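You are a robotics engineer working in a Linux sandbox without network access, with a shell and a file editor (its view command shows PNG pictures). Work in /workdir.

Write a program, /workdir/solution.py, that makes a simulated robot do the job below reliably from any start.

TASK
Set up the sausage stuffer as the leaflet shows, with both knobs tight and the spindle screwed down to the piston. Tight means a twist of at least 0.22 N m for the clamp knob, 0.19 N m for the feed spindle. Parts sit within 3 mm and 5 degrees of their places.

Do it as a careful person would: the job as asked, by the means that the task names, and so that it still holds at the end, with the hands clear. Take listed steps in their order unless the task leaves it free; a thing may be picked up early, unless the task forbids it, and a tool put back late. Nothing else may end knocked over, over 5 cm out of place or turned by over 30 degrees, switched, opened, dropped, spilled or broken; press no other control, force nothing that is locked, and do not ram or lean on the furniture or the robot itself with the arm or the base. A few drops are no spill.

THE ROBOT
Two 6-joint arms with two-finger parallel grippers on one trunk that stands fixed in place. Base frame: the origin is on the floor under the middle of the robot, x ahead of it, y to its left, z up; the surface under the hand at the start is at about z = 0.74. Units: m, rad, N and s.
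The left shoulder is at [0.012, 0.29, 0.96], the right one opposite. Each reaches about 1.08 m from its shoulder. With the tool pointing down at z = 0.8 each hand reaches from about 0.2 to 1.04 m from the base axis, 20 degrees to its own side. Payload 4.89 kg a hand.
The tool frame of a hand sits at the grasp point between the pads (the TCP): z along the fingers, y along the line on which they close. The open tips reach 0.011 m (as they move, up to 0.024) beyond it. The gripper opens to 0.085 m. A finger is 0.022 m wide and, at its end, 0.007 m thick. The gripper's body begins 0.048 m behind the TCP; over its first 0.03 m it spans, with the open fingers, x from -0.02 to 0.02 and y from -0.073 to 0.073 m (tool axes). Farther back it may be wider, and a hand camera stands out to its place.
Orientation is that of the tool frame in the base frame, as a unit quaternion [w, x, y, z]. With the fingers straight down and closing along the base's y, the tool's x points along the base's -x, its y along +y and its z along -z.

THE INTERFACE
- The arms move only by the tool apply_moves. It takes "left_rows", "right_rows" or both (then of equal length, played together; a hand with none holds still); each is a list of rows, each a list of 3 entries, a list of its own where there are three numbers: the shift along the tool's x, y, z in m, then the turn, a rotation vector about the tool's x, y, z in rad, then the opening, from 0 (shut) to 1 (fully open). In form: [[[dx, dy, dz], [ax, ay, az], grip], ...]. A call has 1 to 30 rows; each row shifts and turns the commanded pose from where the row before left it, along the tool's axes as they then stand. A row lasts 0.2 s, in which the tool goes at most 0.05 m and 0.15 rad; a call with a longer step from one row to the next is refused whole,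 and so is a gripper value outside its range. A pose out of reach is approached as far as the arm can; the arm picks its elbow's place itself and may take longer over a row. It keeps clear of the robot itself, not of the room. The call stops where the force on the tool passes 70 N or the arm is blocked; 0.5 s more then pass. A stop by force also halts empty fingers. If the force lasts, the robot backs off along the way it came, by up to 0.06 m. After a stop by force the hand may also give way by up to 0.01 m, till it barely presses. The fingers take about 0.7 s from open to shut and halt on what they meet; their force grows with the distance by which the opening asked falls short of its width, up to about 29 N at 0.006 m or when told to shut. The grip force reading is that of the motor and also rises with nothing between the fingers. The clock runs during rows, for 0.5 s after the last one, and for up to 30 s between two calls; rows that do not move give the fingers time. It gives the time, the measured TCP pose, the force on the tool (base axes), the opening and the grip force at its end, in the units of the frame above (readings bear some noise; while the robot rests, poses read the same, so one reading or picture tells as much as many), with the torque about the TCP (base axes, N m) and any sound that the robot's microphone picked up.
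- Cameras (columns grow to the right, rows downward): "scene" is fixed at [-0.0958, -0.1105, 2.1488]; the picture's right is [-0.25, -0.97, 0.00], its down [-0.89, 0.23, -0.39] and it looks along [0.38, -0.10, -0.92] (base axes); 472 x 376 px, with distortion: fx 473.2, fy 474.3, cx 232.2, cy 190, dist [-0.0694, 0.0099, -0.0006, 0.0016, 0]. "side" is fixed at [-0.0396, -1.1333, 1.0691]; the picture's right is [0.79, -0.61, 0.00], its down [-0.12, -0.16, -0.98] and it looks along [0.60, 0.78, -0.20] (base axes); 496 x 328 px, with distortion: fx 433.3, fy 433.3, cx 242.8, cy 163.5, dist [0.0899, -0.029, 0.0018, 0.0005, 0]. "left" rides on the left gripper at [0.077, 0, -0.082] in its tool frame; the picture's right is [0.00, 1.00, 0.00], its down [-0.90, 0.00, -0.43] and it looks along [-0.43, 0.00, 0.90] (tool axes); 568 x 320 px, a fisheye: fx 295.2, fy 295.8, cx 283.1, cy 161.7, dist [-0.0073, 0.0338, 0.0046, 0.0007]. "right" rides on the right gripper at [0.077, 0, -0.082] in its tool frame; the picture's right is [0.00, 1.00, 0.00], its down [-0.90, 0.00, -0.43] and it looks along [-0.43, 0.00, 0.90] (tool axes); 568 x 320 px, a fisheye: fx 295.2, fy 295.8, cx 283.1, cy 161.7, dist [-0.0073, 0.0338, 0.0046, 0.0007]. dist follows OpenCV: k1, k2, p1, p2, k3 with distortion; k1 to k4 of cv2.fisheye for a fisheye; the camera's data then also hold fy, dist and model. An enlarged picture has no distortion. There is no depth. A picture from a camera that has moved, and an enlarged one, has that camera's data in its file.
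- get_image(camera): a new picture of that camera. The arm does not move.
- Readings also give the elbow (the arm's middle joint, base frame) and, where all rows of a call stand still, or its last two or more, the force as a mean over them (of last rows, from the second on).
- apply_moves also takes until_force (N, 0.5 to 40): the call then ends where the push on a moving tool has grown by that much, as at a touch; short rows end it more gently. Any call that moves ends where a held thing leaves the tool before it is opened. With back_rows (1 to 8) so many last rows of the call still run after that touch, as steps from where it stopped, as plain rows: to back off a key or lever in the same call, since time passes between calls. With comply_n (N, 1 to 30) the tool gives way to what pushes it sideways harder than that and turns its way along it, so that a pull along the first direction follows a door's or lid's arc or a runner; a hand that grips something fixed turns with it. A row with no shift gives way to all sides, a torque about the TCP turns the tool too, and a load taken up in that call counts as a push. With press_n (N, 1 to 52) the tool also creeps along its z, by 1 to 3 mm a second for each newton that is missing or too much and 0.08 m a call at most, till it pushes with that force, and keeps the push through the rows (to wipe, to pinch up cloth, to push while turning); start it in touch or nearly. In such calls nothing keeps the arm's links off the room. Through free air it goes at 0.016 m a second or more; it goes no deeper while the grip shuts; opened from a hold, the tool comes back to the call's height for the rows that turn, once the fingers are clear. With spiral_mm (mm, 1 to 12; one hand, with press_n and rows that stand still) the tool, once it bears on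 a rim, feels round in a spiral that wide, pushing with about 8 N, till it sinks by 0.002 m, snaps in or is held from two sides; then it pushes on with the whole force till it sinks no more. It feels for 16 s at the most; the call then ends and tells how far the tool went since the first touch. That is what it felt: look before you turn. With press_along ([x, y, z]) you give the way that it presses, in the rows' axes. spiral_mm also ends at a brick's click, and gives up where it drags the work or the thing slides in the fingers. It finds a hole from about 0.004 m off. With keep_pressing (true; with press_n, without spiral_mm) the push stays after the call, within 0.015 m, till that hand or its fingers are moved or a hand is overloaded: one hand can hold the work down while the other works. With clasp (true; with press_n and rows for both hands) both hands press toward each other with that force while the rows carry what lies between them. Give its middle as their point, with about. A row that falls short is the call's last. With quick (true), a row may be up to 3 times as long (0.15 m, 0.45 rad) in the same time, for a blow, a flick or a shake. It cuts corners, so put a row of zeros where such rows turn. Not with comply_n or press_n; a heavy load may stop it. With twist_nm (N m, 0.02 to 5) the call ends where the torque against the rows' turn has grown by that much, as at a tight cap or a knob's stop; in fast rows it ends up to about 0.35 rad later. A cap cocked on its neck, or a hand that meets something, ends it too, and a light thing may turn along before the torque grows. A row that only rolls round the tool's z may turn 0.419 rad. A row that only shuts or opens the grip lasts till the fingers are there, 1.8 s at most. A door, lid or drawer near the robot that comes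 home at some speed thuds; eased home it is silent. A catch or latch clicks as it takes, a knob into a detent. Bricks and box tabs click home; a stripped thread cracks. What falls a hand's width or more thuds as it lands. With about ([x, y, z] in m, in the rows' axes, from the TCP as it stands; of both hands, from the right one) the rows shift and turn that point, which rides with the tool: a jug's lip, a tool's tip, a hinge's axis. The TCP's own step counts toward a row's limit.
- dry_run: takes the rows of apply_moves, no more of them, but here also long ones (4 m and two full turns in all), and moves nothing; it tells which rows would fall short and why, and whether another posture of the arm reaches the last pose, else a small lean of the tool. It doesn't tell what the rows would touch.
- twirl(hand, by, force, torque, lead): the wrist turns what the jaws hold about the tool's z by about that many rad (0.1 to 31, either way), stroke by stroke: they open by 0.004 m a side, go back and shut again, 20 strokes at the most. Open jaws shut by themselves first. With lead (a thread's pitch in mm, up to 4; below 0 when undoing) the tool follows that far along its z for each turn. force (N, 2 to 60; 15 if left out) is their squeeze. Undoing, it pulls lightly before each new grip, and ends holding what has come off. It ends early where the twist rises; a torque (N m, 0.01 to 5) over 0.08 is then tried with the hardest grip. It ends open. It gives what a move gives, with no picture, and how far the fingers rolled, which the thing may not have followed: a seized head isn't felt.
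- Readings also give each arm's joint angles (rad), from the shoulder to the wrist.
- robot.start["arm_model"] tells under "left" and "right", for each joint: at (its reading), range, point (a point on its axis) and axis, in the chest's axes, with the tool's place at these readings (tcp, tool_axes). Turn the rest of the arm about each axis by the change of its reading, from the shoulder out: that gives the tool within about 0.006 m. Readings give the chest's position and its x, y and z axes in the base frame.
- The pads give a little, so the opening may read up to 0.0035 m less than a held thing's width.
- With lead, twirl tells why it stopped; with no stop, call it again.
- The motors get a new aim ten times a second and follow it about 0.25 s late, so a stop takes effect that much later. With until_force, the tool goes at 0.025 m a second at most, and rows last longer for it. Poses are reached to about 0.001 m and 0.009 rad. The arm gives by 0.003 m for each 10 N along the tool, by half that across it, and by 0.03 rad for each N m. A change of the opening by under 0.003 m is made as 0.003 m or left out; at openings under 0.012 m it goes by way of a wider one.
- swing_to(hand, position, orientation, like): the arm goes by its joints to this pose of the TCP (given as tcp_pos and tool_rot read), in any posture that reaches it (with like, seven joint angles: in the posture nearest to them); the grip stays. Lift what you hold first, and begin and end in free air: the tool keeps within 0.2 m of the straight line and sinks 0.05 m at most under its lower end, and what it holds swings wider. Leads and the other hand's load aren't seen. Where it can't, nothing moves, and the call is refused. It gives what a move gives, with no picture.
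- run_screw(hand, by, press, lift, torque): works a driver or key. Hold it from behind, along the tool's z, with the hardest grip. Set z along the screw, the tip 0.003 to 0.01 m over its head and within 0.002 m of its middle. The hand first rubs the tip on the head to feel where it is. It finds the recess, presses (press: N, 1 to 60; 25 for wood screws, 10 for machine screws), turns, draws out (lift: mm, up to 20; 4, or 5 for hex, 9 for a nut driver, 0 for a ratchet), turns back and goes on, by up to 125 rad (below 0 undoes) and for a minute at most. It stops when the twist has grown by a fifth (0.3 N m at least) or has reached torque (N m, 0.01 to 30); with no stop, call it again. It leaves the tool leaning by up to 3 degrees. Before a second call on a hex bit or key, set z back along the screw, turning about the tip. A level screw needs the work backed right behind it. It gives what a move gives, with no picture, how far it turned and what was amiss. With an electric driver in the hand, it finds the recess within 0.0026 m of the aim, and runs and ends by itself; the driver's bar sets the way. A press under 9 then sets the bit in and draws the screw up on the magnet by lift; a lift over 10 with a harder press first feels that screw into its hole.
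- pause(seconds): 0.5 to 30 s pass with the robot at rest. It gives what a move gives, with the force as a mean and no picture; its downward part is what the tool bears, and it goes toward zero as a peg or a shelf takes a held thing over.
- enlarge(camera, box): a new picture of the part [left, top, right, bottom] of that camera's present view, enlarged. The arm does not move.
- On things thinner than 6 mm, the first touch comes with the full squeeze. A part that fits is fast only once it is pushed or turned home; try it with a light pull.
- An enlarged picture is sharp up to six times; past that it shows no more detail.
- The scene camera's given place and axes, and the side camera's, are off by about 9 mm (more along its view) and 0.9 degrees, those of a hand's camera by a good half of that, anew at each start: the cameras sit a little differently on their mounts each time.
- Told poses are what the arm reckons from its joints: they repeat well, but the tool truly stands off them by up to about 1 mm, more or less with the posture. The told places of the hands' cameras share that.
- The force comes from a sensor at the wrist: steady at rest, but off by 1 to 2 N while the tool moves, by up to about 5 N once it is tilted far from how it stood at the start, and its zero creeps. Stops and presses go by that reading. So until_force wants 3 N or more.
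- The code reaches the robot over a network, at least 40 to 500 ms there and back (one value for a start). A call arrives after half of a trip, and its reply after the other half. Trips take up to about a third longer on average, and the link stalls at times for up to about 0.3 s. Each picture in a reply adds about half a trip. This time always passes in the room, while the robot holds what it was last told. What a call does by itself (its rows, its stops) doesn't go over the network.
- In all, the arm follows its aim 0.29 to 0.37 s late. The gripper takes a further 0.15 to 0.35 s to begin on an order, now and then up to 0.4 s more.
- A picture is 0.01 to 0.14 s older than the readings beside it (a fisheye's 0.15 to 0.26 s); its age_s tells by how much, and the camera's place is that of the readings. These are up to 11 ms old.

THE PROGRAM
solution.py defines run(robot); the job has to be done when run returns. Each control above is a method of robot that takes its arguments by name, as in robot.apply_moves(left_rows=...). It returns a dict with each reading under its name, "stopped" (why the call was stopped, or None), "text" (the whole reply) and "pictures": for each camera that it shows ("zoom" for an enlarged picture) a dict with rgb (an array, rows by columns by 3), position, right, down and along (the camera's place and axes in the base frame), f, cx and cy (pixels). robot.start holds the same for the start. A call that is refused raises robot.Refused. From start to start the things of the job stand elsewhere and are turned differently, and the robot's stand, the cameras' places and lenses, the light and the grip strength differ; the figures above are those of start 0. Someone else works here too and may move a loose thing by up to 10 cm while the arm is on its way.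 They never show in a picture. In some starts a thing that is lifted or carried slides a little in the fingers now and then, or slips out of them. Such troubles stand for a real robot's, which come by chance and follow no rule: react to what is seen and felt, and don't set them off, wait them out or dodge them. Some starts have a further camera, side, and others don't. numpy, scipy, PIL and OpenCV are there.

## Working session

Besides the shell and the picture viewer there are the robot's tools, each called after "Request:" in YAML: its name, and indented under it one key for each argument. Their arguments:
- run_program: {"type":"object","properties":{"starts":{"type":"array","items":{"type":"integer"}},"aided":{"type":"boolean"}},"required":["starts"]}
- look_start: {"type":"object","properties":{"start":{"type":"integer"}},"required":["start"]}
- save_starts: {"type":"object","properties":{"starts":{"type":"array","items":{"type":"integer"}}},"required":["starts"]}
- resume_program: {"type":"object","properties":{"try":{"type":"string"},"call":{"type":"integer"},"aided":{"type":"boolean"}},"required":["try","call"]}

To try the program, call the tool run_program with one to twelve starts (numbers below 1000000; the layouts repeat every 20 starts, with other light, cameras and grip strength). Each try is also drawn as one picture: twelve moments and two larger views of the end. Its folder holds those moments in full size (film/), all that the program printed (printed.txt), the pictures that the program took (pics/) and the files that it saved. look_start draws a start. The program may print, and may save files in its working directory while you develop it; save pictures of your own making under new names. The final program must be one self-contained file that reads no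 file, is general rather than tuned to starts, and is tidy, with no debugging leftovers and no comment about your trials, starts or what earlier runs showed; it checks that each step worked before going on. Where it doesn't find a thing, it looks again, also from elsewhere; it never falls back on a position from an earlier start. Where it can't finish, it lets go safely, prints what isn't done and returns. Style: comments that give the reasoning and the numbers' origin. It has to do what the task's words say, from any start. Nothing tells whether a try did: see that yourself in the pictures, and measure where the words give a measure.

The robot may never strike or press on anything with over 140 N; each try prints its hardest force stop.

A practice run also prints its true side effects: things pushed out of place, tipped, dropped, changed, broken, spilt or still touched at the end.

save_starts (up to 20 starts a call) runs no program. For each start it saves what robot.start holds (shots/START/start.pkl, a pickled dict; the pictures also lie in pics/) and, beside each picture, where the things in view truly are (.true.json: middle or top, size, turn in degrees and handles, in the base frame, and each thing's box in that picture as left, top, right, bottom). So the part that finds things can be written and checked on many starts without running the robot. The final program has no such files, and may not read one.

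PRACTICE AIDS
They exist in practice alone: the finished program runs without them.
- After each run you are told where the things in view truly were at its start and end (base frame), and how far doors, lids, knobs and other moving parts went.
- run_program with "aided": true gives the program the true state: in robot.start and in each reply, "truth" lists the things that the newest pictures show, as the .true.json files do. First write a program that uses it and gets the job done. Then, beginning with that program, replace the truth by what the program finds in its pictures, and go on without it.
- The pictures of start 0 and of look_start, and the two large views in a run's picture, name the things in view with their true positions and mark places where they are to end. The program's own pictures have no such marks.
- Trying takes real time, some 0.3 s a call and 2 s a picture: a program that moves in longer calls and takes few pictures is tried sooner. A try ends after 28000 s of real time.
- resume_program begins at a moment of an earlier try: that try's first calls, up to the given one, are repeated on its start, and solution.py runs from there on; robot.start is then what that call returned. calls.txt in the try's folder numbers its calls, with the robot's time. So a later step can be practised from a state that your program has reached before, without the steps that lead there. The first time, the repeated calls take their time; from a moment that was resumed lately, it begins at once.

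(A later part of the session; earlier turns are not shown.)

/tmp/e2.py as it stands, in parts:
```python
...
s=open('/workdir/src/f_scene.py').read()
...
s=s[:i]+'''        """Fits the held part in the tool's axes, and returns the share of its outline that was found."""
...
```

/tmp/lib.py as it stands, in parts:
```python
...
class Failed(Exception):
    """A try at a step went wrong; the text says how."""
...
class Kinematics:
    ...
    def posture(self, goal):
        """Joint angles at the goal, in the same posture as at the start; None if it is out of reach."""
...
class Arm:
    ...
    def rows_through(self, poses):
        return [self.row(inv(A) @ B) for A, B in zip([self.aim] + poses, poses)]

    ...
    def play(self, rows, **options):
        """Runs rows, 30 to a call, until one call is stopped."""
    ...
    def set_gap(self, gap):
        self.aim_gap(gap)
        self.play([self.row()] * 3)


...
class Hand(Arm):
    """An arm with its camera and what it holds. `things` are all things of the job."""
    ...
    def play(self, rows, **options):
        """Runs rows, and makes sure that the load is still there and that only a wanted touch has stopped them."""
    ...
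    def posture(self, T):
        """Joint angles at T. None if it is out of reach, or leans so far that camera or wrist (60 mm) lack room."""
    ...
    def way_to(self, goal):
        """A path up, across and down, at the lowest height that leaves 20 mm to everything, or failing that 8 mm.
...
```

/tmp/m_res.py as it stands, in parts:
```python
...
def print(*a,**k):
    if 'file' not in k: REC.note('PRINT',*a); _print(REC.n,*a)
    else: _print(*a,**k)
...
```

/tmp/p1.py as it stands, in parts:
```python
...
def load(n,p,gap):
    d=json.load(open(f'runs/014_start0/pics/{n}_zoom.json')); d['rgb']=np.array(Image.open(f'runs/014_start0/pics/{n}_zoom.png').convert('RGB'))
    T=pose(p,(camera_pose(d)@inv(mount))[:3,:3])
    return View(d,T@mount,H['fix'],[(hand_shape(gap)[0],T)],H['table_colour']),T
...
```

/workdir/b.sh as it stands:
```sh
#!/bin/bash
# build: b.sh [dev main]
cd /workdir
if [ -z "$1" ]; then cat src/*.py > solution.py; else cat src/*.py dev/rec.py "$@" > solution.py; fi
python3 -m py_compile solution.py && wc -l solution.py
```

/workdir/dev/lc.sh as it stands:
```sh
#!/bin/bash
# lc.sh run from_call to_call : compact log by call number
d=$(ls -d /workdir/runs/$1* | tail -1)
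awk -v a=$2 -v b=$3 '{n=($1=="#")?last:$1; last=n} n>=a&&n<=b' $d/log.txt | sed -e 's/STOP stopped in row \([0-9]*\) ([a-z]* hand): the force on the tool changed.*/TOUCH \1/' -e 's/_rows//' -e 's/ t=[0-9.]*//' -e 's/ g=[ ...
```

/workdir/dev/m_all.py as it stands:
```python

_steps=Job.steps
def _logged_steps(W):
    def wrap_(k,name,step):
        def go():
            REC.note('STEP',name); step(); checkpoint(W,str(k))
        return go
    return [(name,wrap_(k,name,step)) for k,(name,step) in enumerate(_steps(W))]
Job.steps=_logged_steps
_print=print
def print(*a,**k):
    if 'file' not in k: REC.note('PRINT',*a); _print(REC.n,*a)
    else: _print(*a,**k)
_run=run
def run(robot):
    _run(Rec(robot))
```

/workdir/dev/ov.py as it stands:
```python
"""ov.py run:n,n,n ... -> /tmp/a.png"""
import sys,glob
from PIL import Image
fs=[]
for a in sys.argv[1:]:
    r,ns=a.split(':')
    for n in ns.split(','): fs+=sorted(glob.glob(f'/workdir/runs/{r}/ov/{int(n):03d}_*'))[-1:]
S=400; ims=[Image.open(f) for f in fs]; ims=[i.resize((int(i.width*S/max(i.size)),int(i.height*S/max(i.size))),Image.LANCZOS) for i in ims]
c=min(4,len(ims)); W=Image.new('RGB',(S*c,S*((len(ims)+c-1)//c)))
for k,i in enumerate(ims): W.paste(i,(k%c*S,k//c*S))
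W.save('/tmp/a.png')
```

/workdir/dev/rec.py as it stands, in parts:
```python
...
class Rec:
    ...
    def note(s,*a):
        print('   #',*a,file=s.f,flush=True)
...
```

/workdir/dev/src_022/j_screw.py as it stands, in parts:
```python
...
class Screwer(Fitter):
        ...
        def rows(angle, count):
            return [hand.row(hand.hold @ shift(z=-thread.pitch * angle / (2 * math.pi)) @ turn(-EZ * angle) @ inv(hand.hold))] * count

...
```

```bash
cd /workdir && cat > dev/m_drop.py <<'E'

# fault injection (development only): let go of the load at a random point of a carry
_travel=Hand.travel; _drop={}
def _travel_drop(s,goals):
    th=s.held
    if th is not None and id(th) not in _drop and th.kind!='frame':
        _drop[id(th)]=1
        if _drop['rng'].random()<P_DROP.get(th.kind,0):
            for goal in goals:
                poses=s.posture(goal) is not None and s.way_to(goal)
                if poses:
                    k=int(_drop['rng'].integers(3,max(4,int(len(poses)*0.75)))); rows=s.rows_through(poses[:k+3])
                    for r in rows[k-1:]: r[2]=1.0
                    REC.note('INJECT',th.kind,k,len(poses))
                    Arm.play(s,rows); s.set_gap(0)
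                    raise Failed('injection did not drop')
    return _travel(s,goals)
Hand.travel=_travel_drop
P_DROP={'horn':0.4,'barrel':0.4,'piston':0.6,'bridge':0.6,'knob':0.3,'spindle':0.6}
_run2=run
def run(robot):
    _drop.clear(); _drop['rng']=np.random.default_rng(int(robot.start['pictures']['left']['rgb'].sum()))
    _run2(robot)
E
./b.sh dev/m_all.py dev/m_drop.py
```

```text
2017 solution.py
```

Request:
run_program:
  starts: [84,85,86,87,88,89,90,91,92,93]
  aided: true

```text
start 84: the program ran to its end; ended at 776 s after 418 calls; force stops 0; side effects: stuffer barrel on the floor; picture: runs/036_start84/film.png
truly, at the start (base frame, m): stuffer frame middle [0.806, 0.016, 0.834], turned -107.0 degrees; stuffing horn middle [0.617, -0.302, 0.753], turned -88.0 degrees; filled barrel middle [0.565, 0.124, 0.79], turned -165.0 degrees; piston middle [0.87, 0.279, 0.756], turned 158.0 degrees; bridge middle [0.642, 0.29, 0.747], turned -97.0 degrees; clamp knob middle [0.714, -0.353, 0.75], turned -68.0 degrees; clamp knob middle [0.486, -0.256, 0.75], turned -177.0 degrees; feed spindle middle [0.558, -0.026, 0.752], turned 163.0 degrees; drying board middle [0.65, -0.22, 0.759], turned -90.0 degrees
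truly, at the end (base frame, m): 
110 Try 1: the barrel slipped out of the left hand.
152 Try 2: the barrel is nowhere to be seen.
212 Try 3: the barrel is nowhere to be seen.
234 Try 4: the barrel is nowhere to be seen.
272 Try 5: the barrel is nowhere to be seen.
294 Try 6: the barrel is nowhere to be seen.
332 Try 7: the barrel is nowhere to be seen.
354 Try 8: the barrel is nowhere to be seen.
392 Try 9: the barrel is nowhere to be seen.
414 Try 10: the barrel is nowhere to be seen.
414 Giving up, since ten tries have failed. Not done: fitting the barrel, fitting the piston, fitting the bridge, screwing the first knob tight, screwing the second knob tight, screwing the spindle tight, checking the result.

start 85: the program ran to its end; ended at 1016 s after 483 calls; force stops 0; side effects: none; picture: runs/036_start85/film.png
truly, at the start (base frame, m): stuffer frame middle [0.72, -0.008, 0.834], turned -6.0 degrees; stuffing horn middle [0.742, -0.166, 0.763], turned -79.0 degrees; filled barrel middle [0.779, 0.181, 0.79], turned -91.0 degrees; piston middle [0.655, 0.28, 0.756], turned 55.0 degrees; bridge middle [0.543, 0.031, 0.747], turned -91.0 degrees; clamp knob middle [0.487, -0.285, 0.75], turned -62.0 degrees; clamp knob middle [0.512, -0.114, 0.75], turned 40.0 degrees; feed spindle middle [0.663, -0.356, 0.752], turned 62.0 degrees; drying board middle [0.712, -0.196, 0.759], turned -92.0 degrees
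truly, at the end (base frame, m): stuffer frame middle [0.72, -0.008, 0.834], turned -6.0 degrees; stuffing horn middle [0.708, -0.129, 0.774], turned -6.0 degrees; filled barrel middle [0.72, -0.003, 0.842], turned -116.0 degrees; piston middle [0.72, -0.003, 0.88], turned 29.0 degrees; bridge middle [0.72, -0.003, 0.909], turned -6.0 degrees; clamp knob middle [0.651, 0.004, 0.926], turned 90.0 degrees; clamp knob middle [0.79, -0.01, 0.926], turned -178.0 degrees; feed spindle middle [0.72, -0.003, 0.951], turned -13.0 degrees
137 Try 1: the piston slipped out of the left hand.

start 86: the program ran to its end; ended at 1062 s after 512 calls; force stops 0; side effects: stuffer piston was dropped, not set down; stuffer spindle was dropped, not set down; picture: runs/036_start86/film.png
truly, at the start (base frame, m): stuffer frame middle [0.561, 0.054, 0.834], turned 5.0 degrees; stuffing horn middle [0.652, -0.138, 0.761], turned 50.0 degrees; filled barrel middle [0.759, 0.135, 0.79], turned 73.0 degrees; piston middle [0.571, 0.237, 0.756], turned 106.0 degrees; bridge middle [0.546, 0.405, 0.747], turned -32.0 degrees; clamp knob middle [0.541, -0.196, 0.75], turned -106.0 degrees; clamp knob middle [0.519, -0.128, 0.75], turned -16.0 degrees; feed spindle middle [0.771, -0.081, 0.755], turned -156.0 degrees; drying board middle [0.699, -0.154, 0.759], turned -99.0 degrees
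truly, at the end (base frame, m): stuffer frame middle [0.561, 0.054, 0.834], turned 5.0 degrees; stuffing horn middle [0.571, -0.066, 0.774], turned 5.0 degrees; filled barrel middle [0.56, 0.06, 0.842], turned 59.0 degrees; piston middle [0.561, 0.059, 0.88], turned 105.0 degrees; bridge middle [0.56, 0.059, 0.909], turned 5.0 degrees; clamp knob middle [0.63, 0.065, 0.926], turned 58.0 degrees; clamp knob middle [0.49, 0.053, 0.926], turned 145.0 degrees; feed spindle middle [0.56, 0.059, 0.951], turned -2.0 degrees
114 Try 1: the piston slipped out of the left hand.
396 Try 1: the spindle slipped out of the right hand.

start 87: the program ran to its end; ended at 1419 s after 699 calls; force stops 0; side effects: stuffer bridge was dropped, not set down; stuffer spindle was dropped, not set down; picture: runs/036_start87/film.png
truly, at the start (base frame, m): stuffer frame middle [0.782, 0.029, 0.834], turned 3.0 degrees; stuffing horn middle [0.669, -0.443, 0.753], turned 153.0 degrees; filled barrel middle [0.574, -0.09, 0.79], turned 65.0 degrees; piston middle [0.771, 0.273, 0.756], turned -74.0 degrees; bridge middle [0.596, 0.282, 0.747], turned 28.0 degrees; clamp knob middle [0.765, -0.493, 0.75], turned -38.0 degrees; clamp knob middle [0.878, -0.208, 0.75], turned -162.0 degrees; feed spindle middle [0.752, -0.178, 0.752], turned -78.0 degrees; drying board middle [0.7, -0.245, 0.759], turned -90.0 degrees
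truly, at the end (base frame, m): stuffer frame middle [0.757, 0.042, 0.834], turned 1.0 degrees; stuffing horn middle [0.76, -0.079, 0.774], turned 1.0 degrees; filled barrel middle [0.757, 0.047, 0.842], turned 85.0 degrees; piston middle [0.758, 0.047, 0.88], turned -93.0 degrees; bridge middle [0.757, 0.047, 0.909], turned -179.0 degrees; clamp knob middle [0.827, 0.048, 0.926], turned 98.0 degrees; clamp knob middle [0.687, 0.046, 0.926], turned 5.0 degrees; feed spindle middle [0.757, 0.047, 0.951], turned -11.0 degrees
171 Try 1: the bridge slipped out of the left hand.
190 Try 2: the bridge slipped out of the left hand.
219 Try 3: the fingers met something on their way to the bridge.
235 Try 4: the bridge slipped out of the left hand.
263 Try 5: the bridge was moved.
281 Try 6: the bridge is not clear to see.
318 Try 7: the bridge is not clear to see.
336 Try 8: the bridge is not clear to see.
585 Try 1: the spindle slipped out of the right hand.

start 88: the program ran to its end; ended at 1286 s after 645 calls; force stops 0; side effects: stuffer spindle on the floor; stuffer spindle was dropped, not set down; picture: runs/036_start88/film.png
truly, at the start (base frame, m): stuffer frame middle [0.734, -0.016, 0.834], turned -176.0 degrees; stuffing horn middle [0.655, -0.432, 0.753], turned 141.0 degrees; filled barrel middle [0.735, 0.183, 0.79], turned -23.0 degrees; piston middle [0.84, 0.362, 0.756], turned 66.0 degrees; bridge middle [0.518, 0.01, 0.747], turned -16.0 degrees; clamp knob middle [0.51, -0.132, 0.75], turned 3.0 degrees; clamp knob middle [0.803, -0.196, 0.75], turned 129.0 degrees; feed spindle middle [0.515, -0.392, 0.752], turned 93.0 degrees; drying board middle [0.65, -0.27, 0.759], turned -90.0 degrees
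truly, at the end (base frame, m): stuffer frame middle [0.734, -0.016, 0.834], turned -176.0 degrees; stuffing horn middle [0.726, 0.105, 0.774], turned -176.0 degrees; filled barrel middle [0.734, -0.021, 0.842], turned -36.0 degrees; piston middle [0.734, -0.021, 0.88], turned 46.0 degrees; bridge middle [0.734, -0.021, 0.909], turned 4.0 degrees; clamp knob middle [0.804, -0.016, 0.926], turned 123.0 degrees; clamp knob middle [0.664, -0.026, 0.926], turned -103.0 degrees; feed spindle middle [0.202, 0.134, 0.012], turned -111.0 degrees
140 Try 1: the piston slipped out of the left hand.
381 Try 1: the spindle slipped out of the right hand.
401 Try 2: the spindle is nowhere to be seen.
439 Try 3: the spindle is nowhere to be seen.
461 Try 4: the spindle is nowhere to be seen.
499 Try 5: the spindle is nowhere to be seen.
521 Try 6: the spindle is nowhere to be seen.
559 Try 7: the spindle is nowhere to be seen.
581 Try 8: the spindle is nowhere to be seen.
619 Try 9: the spindle is nowhere to be seen.
641 Try 10: the spindle is nowhere to be seen.
641 Giving up, since ten tries have failed. Not done: screwing the spindle tight, checking the result.

start 89: the program ran to its end; ended at 1213 s after 529 calls; force stops 0; side effects: stuffer spindle was dropped, not set down; stuffer piston was dropped, not set down; picture: runs/036_start89/film.png
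truly, at the start (base frame, m): stuffer frame middle [0.611, -0.055, 0.834], turned -76.0 degrees; stuffing horn middle [0.701, -0.215, 0.755], turned 85.0 degrees; filled barrel middle [0.803, 0.044, 0.79], turned -43.0 degrees; piston middle [0.7, 0.354, 0.756], turned 118.0 degrees; bridge middle [0.601, 0.217, 0.747], turned 89.0 degrees; clamp knob middle [0.731, -0.382, 0.75], turned -40.0 degrees; clamp knob middle [0.673, -0.491, 0.75], turned 92.0 degrees; feed spindle middle [0.855, -0.118, 0.752], turned -124.0 degrees; leaflet middle [0.898, -0.482, 0.873], turned -93.0 degrees; drying board middle [0.58, -0.268, 0.759], turned -94.0 degrees
truly, at the end (base frame, m): stuffer frame middle [0.611, -0.055, 0.834], turned -76.0 degrees; stuffing horn middle [0.493, -0.083, 0.774], turned -76.0 degrees; filled barrel middle [0.617, -0.054, 0.842], turned -60.0 degrees; piston middle [0.616, -0.054, 0.88], turned 71.0 degrees; bridge middle [0.617, -0.054, 0.909], turned 104.0 degrees; clamp knob middle [0.6, 0.014, 0.926], turned 129.0 degrees; clamp knob middle [0.633, -0.122, 0.926], turned -98.0 degrees; feed spindle middle [0.617, -0.054, 0.951], turned -23.0 degrees
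117 Try 1: the piston slipped out of the left hand.
380 Try 1: the spindle slipped out of the right hand.
400 Try 2: the right hand finds no way to where it has to go.

start 90: the program ran to its end; ended at 1015 s after 506 calls; force stops 0; side effects: none; picture: runs/036_start90/film.png
truly, at the start (base frame, m): stuffer frame middle [0.432, 0.066, 0.834], turned -93.0 degrees; stuffing horn middle [0.624, 0.096, 0.753], turned 77.0 degrees; filled barrel middle [0.591, 0.292, 0.79], turned -107.0 degrees; piston middle [0.506, 0.487, 0.756], turned 174.0 degrees; bridge middle [0.425, 0.237, 0.747], turned -9.0 degrees; clamp knob middle [0.553, -0.233, 0.75], turned -122.0 degrees; clamp knob middle [0.348, -0.263, 0.75], turned 52.0 degrees; feed spindle middle [0.641, -0.033, 0.752], turned 80.0 degrees; drying board middle [0.5, -0.12, 0.759], turned -90.0 degrees; leaflet middle [0.867, -0.219, 0.873], turned -99.0 degrees
truly, at the end (base frame, m): stuffer frame middle [0.432, 0.066, 0.834], turned -93.0 degrees; stuffing horn middle [0.312, 0.072, 0.774], turned 87.0 degrees; filled barrel middle [0.437, 0.066, 0.842], turned -159.0 degrees; piston middle [0.437, 0.066, 0.88], turned 121.0 degrees; bridge middle [0.438, 0.066, 0.909], turned -93.0 degrees; clamp knob middle [0.441, 0.136, 0.926], turned 70.0 degrees; clamp knob middle [0.434, -0.004, 0.926], turned -130.0 degrees; feed spindle middle [0.438, 0.066, 0.951], turned 55.0 degrees
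63 Try 1: the horn slipped out of the left hand.
383 Try 1: the spindle slipped out of the right hand.

start 91: the program ran to its end; ended at 1228 s after 541 calls; force stops 0; side effects: stuffer bridge was dropped, not set down; stuffer spindle was dropped, not set down; picture: runs/036_start91/film.png
truly, at the start (base frame, m): stuffer frame middle [0.56, -0.004, 0.834], turned -178.0 degrees; stuffing horn middle [0.779, -0.089, 0.753], turned 89.0 degrees; filled barrel middle [0.787, 0.127, 0.79], turned 25.0 degrees; piston middle [0.714, 0.313, 0.756], turned 107.0 degrees; bridge middle [0.514, 0.185, 0.747], turned 171.0 degrees; clamp knob middle [0.463, -0.359, 0.75], turned 177.0 degrees; clamp knob middle [0.77, -0.309, 0.75], turned -110.0 degrees; feed spindle middle [0.668, -0.473, 0.752], turned 116.0 degrees; drying board middle [0.6, -0.22, 0.759], turned -90.0 degrees
truly, at the end (base frame, m): stuffer frame middle [0.56, -0.004, 0.834], turned -178.0 degrees; stuffing horn middle [0.555, 0.117, 0.774], turned -88.0 degrees; filled barrel middle [0.561, -0.009, 0.842], turned 8.0 degrees; piston middle [0.561, -0.009, 0.88], turned 70.0 degrees; bridge middle [0.56, -0.009, 0.909], turned 3.0 degrees; clamp knob middle [0.631, -0.006, 0.926], turned 76.0 degrees; clamp knob middle [0.491, -0.012, 0.926], turned 53.0 degrees; feed spindle middle [0.56, -0.009, 0.951], turned -28.0 degrees
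60 Try 1: the bridge slipped out of the left hand.
80 Try 1: the horn slipped out of the right hand.
311 Try 1: the knob slipped out of the right hand.
426 Try 1: the spindle slipped out of the right hand.

start 92: the program ran to its end; ended at 1407 s after 621 calls; force stops 0; side effects: stuffer bridge was dropped, not set down; stuffer piston was dropped, not set down; stuffer spindle was dropped, not set down; picture: runs/036_start92/film.png
truly, at the start (base frame, m): stuffer frame middle [0.708, 0.141, 0.834], turned -91.0 degrees; stuffing horn middle [0.724, -0.228, 0.753], turned 21.0 degrees; filled barrel middle [0.727, 0.334, 0.79], turned 153.0 degrees; piston middle [0.602, 0.478, 0.756], turned -145.0 degrees; bridge middle [0.464, 0.262, 0.747], turned 80.0 degrees; clamp knob middle [0.502, -0.226, 0.75], turned 38.0 degrees; clamp knob middle [0.644, -0.025, 0.75], turned 3.0 degrees; feed spindle middle [0.453, 0.051, 0.752], turned -68.0 degrees; drying board middle [0.55, -0.12, 0.759], turned -90.0 degrees; leaflet middle [0.9, -0.224, 0.873], turned -83.0 degrees
truly, at the end (base frame, m): stuffer frame middle [0.708, 0.141, 0.834], turned -91.0 degrees; stuffing horn middle [0.587, 0.143, 0.774], turned 89.0 degrees; filled barrel middle [0.713, 0.14, 0.842], turned 102.0 degrees; piston middle [0.714, 0.14, 0.88], turned 159.0 degrees; bridge middle [0.713, 0.14, 0.909], turned -91.0 degrees; clamp knob middle [0.714, 0.211, 0.926], turned 3.0 degrees; clamp knob middle [0.712, 0.071, 0.926], turned 135.0 degrees; feed spindle middle [0.713, 0.14, 0.951], turned 1.0 degrees
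61 Try 1: the horn slipped out of the right hand.
140 Try 1: the piston slipped out of the left hand.
152 Try 2: the piston was moved.
221 Try 1: the bridge slipped out of the left hand.
364 Try 1: the knob slipped out of the left hand.
505 Try 1: the spindle slipped out of the right hand.

start 93: the program ran to its end; ended at 1428 s after 594 calls; force stops 0; side effects: none; picture: runs/036_start93/film.png
truly, at the start (base frame, m): stuffer frame middle [0.783, -0.002, 0.834], turned 178.0 degrees; stuffing horn middle [0.525, -0.09, 0.753], turned -173.0 degrees; filled barrel middle [0.686, 0.159, 0.79], turned 10.0 degrees; piston middle [0.859, 0.195, 0.756], turned -109.0 degrees; bridge middle [0.556, 0.108, 0.747], turned 73.0 degrees; clamp knob middle [0.618, -0.113, 0.75], turned 47.0 degrees; clamp knob middle [0.589, -0.415, 0.75], turned 150.0 degrees; feed spindle middle [0.753, -0.269, 0.752], turned -2.0 degrees; drying board middle [0.613, -0.292, 0.759], turned -75.0 degrees; leaflet middle [0.924, -0.398, 0.873], turned -90.0 degrees
truly, at the end (base frame, m): stuffer frame middle [0.761, 0.009, 0.834], turned -179.0 degrees; stuffing horn middle [0.758, 0.13, 0.774], turned 91.0 degrees; filled barrel middle [0.761, 0.004, 0.842], turned 29.0 degrees; piston middle [0.761, 0.004, 0.88], turned -132.0 degrees; bridge middle [0.762, 0.004, 0.909], turned -178.0 degrees; clamp knob middle [0.691, 0.002, 0.926], turned -172.0 degrees; clamp knob middle [0.831, 0.006, 0.926], turned -151.0 degrees; feed spindle middle [0.762, 0.004, 0.951], turned -10.0 degrees
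60 Try 1: the barrel slipped out of the left hand.
95 Try 1: the horn slipped out of the right hand.
177 Try 1: the piston slipped out of the left hand.
348 Try 1: the knob slipped out of the right hand.
```

```bash
cd /workdir; W=120 dev/lc.sh 036_start84 104 110 | cut -c1-120; W=120 dev/lc.sh 036_start88 364 381 | grep -v fit | cut -c1-120; W=150 dev/lc.sh 036_start89 378 402 | cut -c1-150; python3 - <<'E'
import pickle,numpy as np
for r in ('036_start84','036_start88'):
    st=pickle.load(open(f'/workdir/runs/{r}/ck_0.pkl','rb')); t=st['table']; print(r,t[:,:2].min(0),t[:,:2].max(0))
E
python3 dev/ov.py 036_start87:213,216,225,266,269,275,300,321
```

```text
104 mv left=12 until_force=6 p=[0.571,0.1653,0.8419] F=[0.4,-0.1,-0.1] M=[0.01,0.05,0.01] gap=0.024 q6=0.052  
105 mv left=3 p=[0.571,0.1653,0.8419] F=[0.58,0.17,0.09] M=[-0.07,-0.13,-0.01] gap=0.004 q6=0.054  
106 mv left=9 p=[0.5709,0.1657,0.8924] F=[0.45,-0.35,-6.27] M=[0.31,0.03,0.0] gap=0.004 q6=0.054  
   # fit 107 measure_hold 0.77 d [0.08, 0.13, 2.39, -0.28, 0.16, -0.12]
   # fit 107 measure_hold 0.81 d [0.58, 0.69, -1.92, -0.84, 0.03, 0.01]
   # INJECT barrel 12 22
109 mv left=15 p=[0.761,0.0712,1.032] F=[-0.2,0.2,0.7] M=[-0.04,-0.03,-0.01] gap=0.0853 q6=0.656  heard: thud
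110 mv left=3 p=[0.7611,0.0714,1.0318] F=[0.16,-0.15,0.45] M=[0.02,0.03,0.01] gap=0.0 q6=0.656  heard: thud, thud, thud
   # PRINT Try 1: the barrel slipped out of the left hand.
365 pause seconds=0.5 p=[0.8044,-0.0158,0.9909] F=[0.38,-0.37,0.07] M=[0.07,0.06,-0.04] gap=0.0435 q6=-2.164  
   # CHECKPOINT 7 365
   # STEP screwing the spindle tight
367 mv right=23 p=[0.5156,-0.391,0.9137] F=[0.19,-0.19,0.28] M=[0.01,0.04,-0.01] gap=0.0853 q6=-0.304  
370 mv right=17 p=[0.5154,-0.3918,0.9119] F=[0.31,-0.15,0.19] M=[-0.01,0.05,-0.01] gap=0.0853 q6=1.274  
373 mv right=17 p=[0.5064,-0.3922,0.819] F=[0.05,0.09,0.64] M=[0.01,0.0,0.01] gap=0.0853 q6=-0.3  
375 mv right=5 p=[0.5078,-0.3918,0.809] F=[-0.01,0.09,0.34] M=[0.0,-0.02,-0.01] gap=0.034 q6=-0.304  
376 mv right=13 until_force=6 p=[0.5119,-0.3918,0.7689] F=[-0.3,0.0,0.6] M=[0.01,-0.03,-0.01] gap=0.034 q6=-0.3  
377 mv right=3 p=[0.5119,-0.3918,0.7689] F=[-0.11,-0.09,0.6] M=[0.02,0.01,-0.01] gap=0.014 q6=-0.3  
378 mv right=9 p=[0.5122,-0.3917,0.8185] F=[0.03,-0.07,-1.17] M=[0.04,0.07,-0.02] gap=0.014 q6=-0.3  
   # INJECT spindle 15 22
380 mv right=18 p=[0.5022,-0.2857,0.9681] F=[-0.9,-0.2,0.1] M=[0.05,-0.11,-0.12] gap=0.0848 q6=-1.593  heard: thud, thud
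381 mv right=3 p=[0.5022,-0.2857,0.9681] F=[-0.84,-0.05,0.04] M=[0.02,-0.1,-0.12] gap=0.0 q6=-1.593  
   # PRINT Try 1: the spindle slipped out of the right hand.
379 mv right=12 p=[0.7611,-0.1578,0.9793] F=[0.1,0.7,-0.7] M=[-0.09,0.0,0.01] gap=0.0848 q6=0.944  heard: thud
380 mv right=3 p=[0.7609,-0.1568,0.9797] F=[0.07,0.8,-0.62] M=[-0.06,-0.03,0.0] gap=0.0 q6=0.946  
   # PRINT Try 1: the spindle slipped out of the right hand.
382 mv right=14 p=[0.7572,-0.1493,0.9174] F=[-0.16,0.2,-0.47] M=[-0.05,-0.03,0.0] gap=0.0848 q6=-0.176  
   # fit 383 check 0.0 d [-0.24, -0.46, 3.26, 0.9, -4.16, -0.83]
385 mv right=9 p=[0.7586,-0.1514,1.0561] F=[-0.05,0.06,-0.8] M=[0.03,0.01,0.0] gap=0.0848 q6=-0.18  
388 mv right=10 p=[0.8485,-0.2521,0.9599] F=[0.68,0.08,-0.99] M=[-0.02,-0.03,-0.04] gap=0.0848 q6=-0.178  
   # fit 389 check 0.81 d [-2.64, -1.83, 0.35, -1.3, 1.23, -3.73]
391 mv right=17 p=[0.9055,-0.2396,0.9863] F=[-0.23,0.04,-0.79] M=[-0.03,-0.08,-0.03] gap=0.0848 q6=1.415  
   # fit 392 check 0.82 d [3.62, -0.25, 0.06, 0.94, -1.59, 4.75]
   # fit 392 check 0.79 d [-0.89, 1.31, -0.0, 0.69, 0.6, -1.93]
394 mv right=30 p=[0.9437,-0.2165,1.014] F=[-0.3,0.4,-0.7] M=[-0.08,-0.07,0.0] gap=0.0848 q6=-1.541  
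395 mv right=16 p=[0.9526,-0.2114,0.8206] F=[0.23,-0.09,-0.26] M=[0.04,-0.02,0.01] gap=0.0848 q6=-2.178  
   # fit 396 check 0.76 d [0.35, 0.62, 0.33, 0.6, -0.35, 1.37]
   # fit 396 check 0.76 d [0.08, -0.8, -0.25, -0.78, 0.01, -0.24]
397 mv right=5 p=[0.9534,-0.2147,0.8111] F=[0.21,-0.14,-0.71] M=[0.02,-0.04,0.02] gap=0.0344 q6=-2.173  
398 mv right=12 until_force=6 p=[0.9614,-0.2228,0.7737] F=[0.2,0.0,-0.4] M=[-0.04,0.0,-0.01] gap=0.0344 q6=-2.183  
399 mv right=3 p=[0.9614,-0.2228,0.7739] F=[0.04,-0.11,-0.27] M=[-0.01,-0.01,0.01] gap=0.0136 q6=-2.183  
400 mv right=9 p=[0.9614,-0.2229,0.8237] F=[0.03,-0.06,-2.41] M=[-0.06,-0.04,-0.03] gap=0.0136 q6=-2.183  
   # PRINT Try 2: the right hand finds no way to where it has to go.
   # fit 401 measure_hold 0.64 d [-1.32, -0.21, -2.09, -1.2, 4.61, 0.23]
036_start84 [ 479.14278313 -649.57431427] [1109.14278313  640.42568573]
036_start88 [ 490.1748892  -699.01372397] [1280.6748892   590.98627603]
```

View /tmp/a.png

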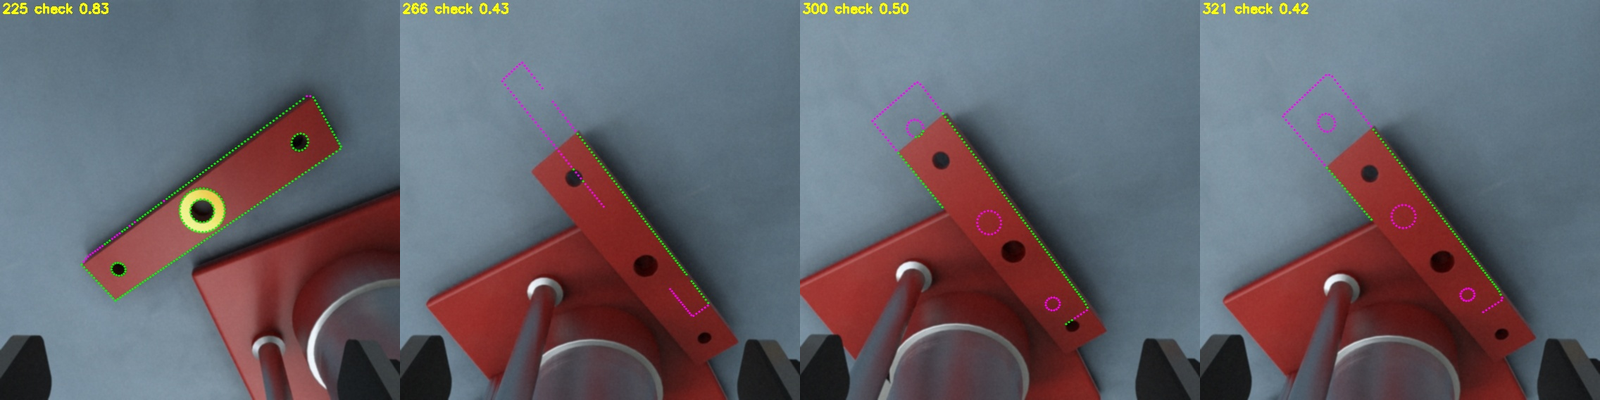

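```bash
cd /workdir && wc -l src/*.py && cat b.sh && cat src/a_base.py src/b0_solid.py src/b1_models.py
```

```text
   98 src/a_base.py
   68 src/b0_solid.py
   91 src/b1_models.py
  194 src/b_arm.py
   26 src/c_cam.py
  177 src/d_fit.py
  165 src/e_find.py
  232 src/f_scene.py
  188 src/g_job.py
  326 src/h_pick.py
  143 src/i_place.py
  103 src/j_screw.py
   80 src/k_run.py
 1891 total
#!/bin/bash
# build: b.sh [dev main]
cd /workdir
if [ -z "$1" ]; then cat src/*.py > solution.py; else cat src/*.py dev/rec.py "$@" > solution.py; fi
python3 -m py_compile solution.py && wc -l solution.py
import functools
import itertools
import math
from collections import namedtuple

import cv2
import numpy as np
from scipy.ndimage import map_coordinates
from scipy.spatial import ConvexHull
from scipy.spatial.transform import Rotation

MM = 1e-3
DEG = math.pi / 180
EX, EY, EZ = np.eye(3)


class Failed(Exception):
    """A try at a step went wrong; the text says how."""


# ----------------------------------------------------------------------------
# Poses (4x4 matrices)
# ----------------------------------------------------------------------------

def unit(v):
    v = np.asarray(v, float)
    return v / np.maximum(np.linalg.norm(v, axis=-1, keepdims=True), 1e-12)


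def pose(position=(0, 0, 0), axes=None):
    T = np.eye(4)
    T[:3, 3] = position
    if axes is not None:
        T[:3, :3] = axes
    return T


def shift(x=0.0, y=0.0, z=0.0):
    return pose((x, y, z))


def turn(vector):
    return pose(axes=cv2.Rodrigues(np.asarray(vector, float))[0])


def rotvec(T):
    return Rotation.from_matrix(T[:3, :3]).as_rotvec()


def inv(T):
    return pose(-T[:3, :3].T @ T[:3, 3], T[:3, :3].T)


def apply(T, points):
    return np.asarray(points, float) @ T[:3, :3].T + T[:3, 3]


def moved(T, vector):
    """T shifted along the base's axes."""
    return pose(vector) @ T


def upright(position, yaw=0.0):
    return pose(position) @ turn(EZ * yaw)


def yaw_of(T):
    return math.atan2(T[1, 0], T[0, 0])


def frame_from(position, z, x):
    """The pose with this z axis whose x axis is as near to x as can be."""
    z = unit(z)
    y = unit(np.cross(z, x))
    return pose(position, np.column_stack([np.cross(y, z), y, z]))


def tool_down(position, yaw):
    """Fingers straight down; yaw is the bearing of the side that carries the camera."""
    return frame_from(position, -EZ, (math.cos(yaw), math.sin(yaw), 0))


def angle_between(a, b):
    return math.acos(np.clip(unit(a) @ unit(b), -1, 1))


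def swing(a, b):
    """Rotation vector of the shortest turn from direction a to direction b."""
    return unit(np.cross(a, b)) * angle_between(a, b)


def wrap(angle, period=2 * math.pi):
    return (angle + period / 2) % period - period / 2


def gap_between(A, B):
    """Distance and angle between two poses."""
    return np.linalg.norm(A[:3, 3] - B[:3, 3]), np.linalg.norm(rotvec(inv(A) @ B))


# ----------------------------------------------------------------------------
# Shapes. Everything is a list of convex solids; the same solids give the
# outlines to fit, tell what hides what, and keep the hands clear of things.
# ----------------------------------------------------------------------------

SKIN = 0.7 * MM         # a point that lies no deeper in a solid than this still counts as seen


class Solid:
    """A convex piece. `look` names the contrast at its outline (see CONTRAST); None means it is not fitted."""

    def __init__(self, corners_mm, look=None):
        self.corners = np.array(corners_mm, float) * MM
        self.look = look
        self.planes = np.unique(ConvexHull(self.corners).equations.round(7), axis=0)
        self.middle = self.corners.mean(0)
        self.radius = np.linalg.norm(self.corners - self.middle, axis=1).max()

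    def distance(self, points):
        """A lower bound of each point's distance from the solid; negative inside."""
        return (points @ self.planes[:, :3].T + self.planes[:, 3]).max(1)

    def entry(self, eye, points):
        """Where the rays from the eye to the points enter the solid (1 is at the point); inf if they miss it."""
        height = self.planes[:, :3] @ eye + self.planes[:, 3]
        rate = (points - eye) @ self.planes[:, :3].T
        crossing = -height / np.where(np.abs(rate) < 1e-12, 1e-12, rate)
        near = np.where(rate < 0, crossing, -np.inf).max(1)
        far = np.where(rate >= 0, crossing, np.inf).min(1)
        return np.where((near < far) & (far > 0), near, np.inf)


def entries(eye, points, scene):
    """How far behind each point (m) its ray enters the solids of the (shape, pose) pairs: a row for each solid."""
    rows = []
    for shape, T in scene:
        there = apply(inv(T), np.vstack([eye, points]))
        rows += [solid.entry(there[0], there[1:]) for solid in shape]
    return (np.reshape(rows, (len(rows), len(points))) - 1) * np.linalg.norm(points - eye, axis=1)


def in_sight(eye, points, hiders):
    return (entries(eye, points, hiders) > -SKIN).all(0)


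def placed(shape, T):
    return [Solid(apply(T, solid.corners) / MM, solid.look) for solid in shape]


def box(x, y, z, look=None):
    return Solid(list(itertools.product(x, y, z)), look)


def rings(profile, sides=40, at=(0, 0)):
    """Corners of a body of revolution about z, from (radius, z) pairs."""
    a = np.arange(sides) * 2 * math.pi / sides
    return np.vstack([np.column_stack([at[0] + r * np.cos(a), at[1] + r * np.sin(a), np.full(sides, z)]) for r, z in profile])


def lathe(profile, look=None, sides=40, at=(0, 0)):
    return Solid(rings(profile, sides, at), look)


def disc(radius, z, look, at=(0, 0)):
    """A round mark or a hole's mouth, lying on a face at height z."""
    return lathe([(radius, z), (radius, z + 0.05)], look, at=at)


# The parts' measures (mm) come from enlarged pictures taken from several sides.

# Frame: origin on the table under the seat's axis, x along the posts, the outlet toward -y.
PLATE_TOP, SEAT_TOP, SHOULDER, STUD_TOP, POST_X = 15, 51, 162, 188, 70
SLOT_Y, SLOT_TOP = -72.1, 50    # middle of the outlet's slot, which is 37.6 x 5.1 mm


def frame_shape():
    bevel = [(0, 1, 1), (1, 0, 1), (1, 1, 0), (0.3, 1, 0.3), (1, 0.3, 0.3), (0.3, 0.3, 1), (0.42, 0.42, 0.42)]
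    plate = [(sx * (99.6 - 3.4 * u), -4.95 + sy * (79.6 - 3.4 * v), 9.2 + sz * (5.8 - 3.4 * w))
             for sx, sy, sz in itertools.product((-1, 1), repeat=3) for u, v, w in bevel]
    shape = [Solid(plate, "red"),
             box((32, 92), (-70.1, -50.1), (PLATE_TOP, PLATE_TOP + 0.1), "bright"),     # label
             lathe([(46.5, PLATE_TOP), (46.5, SEAT_TOP - 0.3)]),
             disc(46.85, SEAT_TOP + 0.2, "bright"),
             lathe([(39, SEAT_TOP + 0.4), (39, 57), (36, 59.8)]),                        # spigot inside the barrel
             disc(10.9, 59.9, "dark"),
             box((-24, 24), (-79, -44), (PLATE_TOP, SLOT_TOP))]                          # outlet
    for at in ((POST_X, 0), (-POST_X, 0)):
        shape += [disc(12, 20.8, "bright", at),
                  lathe([(7.8, 21), (7.8, SHOULDER - 0.6)], sides=16, at=at),
                  disc(8, SHOULDER - 0.3, "white", at),
                  lathe([(3.9, SHOULDER), (3.9, STUD_TOP - 1.5), (2.9, STUD_TOP - 0.5)], "steel", 16, at)]
    return shape


def horn_shape():
    """Origin in the middle of the flange's back, z toward the tip."""
    flange = [(sx * a, sy * b, z) for sx in (-1, 1) for sy in (-1, 1) for a, b in ((18, 15), (15, 18)) for z in (0, 3.6)]
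    return [Solid(flange, "white"), lathe([(11.7, 3.6), (8.5, 53)], "white"), lathe([(8.5, 53), (8.05, 112)], "white")]


def spindle_shape(screw, handle_look="steel"):
    """Origin at the screw's tip, z toward the hub, x along the handle."""
    bar = rings([(3.4, 0)], 16)[:, :2]
    return [lathe([(13.5, 84.3), (14.5, 85.3), (14.5, 106), (12.8, 107.8)], "black"), screw,
            *(Solid([(side * x, y, 97.2 + z) for x in (13.5, 50) for y, z in bar], handle_look) for side in (-1, 1))]


# From the side the thread mirrors the table and only its core shows. From above its crests make the outline.
# In the hand the polished handle is so near the camera that its uncertain edges would outweigh the screw's tip.
SPINDLE_FROM_SIDE = spindle_shape(lathe([(4.6, 0.6), (4.6, 84.3)], "steel", 24))
SPINDLE_FROM_ABOVE = spindle_shape(lathe([(6.8, 3), (6.8, 84.3)], "thread", 24))
SPINDLE_IN_HAND = spindle_shape(SPINDLE_FROM_ABOVE[1], None)

# The other parts have their origins in the middle of their undersides.
SHAPES = {
    "frame": frame_shape(),
    "horn": horn_shape(),
    "spindle": SPINDLE_FROM_SIDE,
    "barrel": [lathe([(42.5, 0), (42.5, 99.5)]), disc(43, 99.9, "white"), disc(40.85, 100, "red")],
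    # Of the piston only the land above its blue sealing ring has a plain outline.
    "piston": [lathe([(39, 9.9), (39, 15), (38, 16)], "white"), lathe([(37, 0), (39, 2), (39, 9.4)]),
               lathe([(13, 16), (13, 31), (12, 32)])],
    "bridge": [box((-88, 88), (-17, 17), (0.3, 13.7), "red"), disc(14.1, 14.3, "brass"), disc(7.45, 14.5, "bore"),
               disc(7.5, 0.15, "hole"), *(disc(4.75, z, "hole", (x, 0)) for x in (POST_X, -POST_X) for z in (0.15, 13.8))],
    "knob": [lathe([(17.05, 7.7), (17.05, 20)], "black", 8), lathe([(9, 0), (9, 7.7)], "brass", 24), disc(4.2, -0.1, "bore")],
    "board": [box((-109.3, 109.3), (-44.5, 44.5), (0, 8), "blue"), box((-89, -81), (-20, 20), (8, 20)),
              box((4, 20), (-25, 25), (8, 16)), lathe([(16, 8), (16, 37.4)], sides=16, at=(75, 0)), disc(7.5, 37.6, "dark", (75, 0))],
    # What has to be clear, in the frame's axes: its plate, the horn in its slot and whatever that would overhang
    # (all but the flat of the board), the fingers on the horn, and their links.
    "work space": [box((-100, 100), (-85, 75), (0, 100)), box((-14, 14), (-186, -85), (13, 100)),
                   box((-32, 32), (-135, -95), (20, 100)), box((-62, 62), (-140, -85), (60, 100))],
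    "leaflet": [Solid([(x, y, z) for y in (-210, 210) for x, z in ((0, 0), (124, 265), (126, 265), (193, 0))])],
}

OVER_PLATE = box((-103, 103), (-88, 78), (-10, 60))
KNOB_HEAD = 13.85      # height of the middle of the knob's head, which is 31.4 across its flats

# What a thing hides, where that differs from its shape: one can look into the barrel, and parts lie on the board.
HIDING = {"barrel": [Solid(rings([(r, z) for r in (41, 43) for z in (0, 100)], 16).reshape(4, 16, 3)[:, [k - 1, k]].reshape(8, 3))
                     for k in range(16)],
          "board": []}


def fingertips(gap):
    """How far the tips reach beyond the TCP: 24 mm when shut and 11 mm when open, on the arc of 57 mm links."""
    return -0.033 + math.sqrt(0.057 ** 2 - (gap / 2 - 0.006) ** 2)


def hand_boxes(gap):
    """The gripper as boxes in the tool's axes (mm): pad, carrier and links of each finger, then body and camera."""
    tip, half = fingertips(gap) / MM, gap / 2 / MM
    boxes = []
    for side in (-1, 1):
        boxes += [((-11, 11), (side * half, side * (half + 7)), (tip - 10, tip)),
                  ((-11, 11), (side * half, side * (half + 12)), (tip - 38, tip - 9)),
                  ((-19, 19), (side * min(half, 20), side * min(half + 42, 73)), (-78, tip - 38))]
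    return boxes + [((-38, 38), (-45, 45), (-145, -72)), ((38, 104), (-22, 22), (-135, -76))]
```

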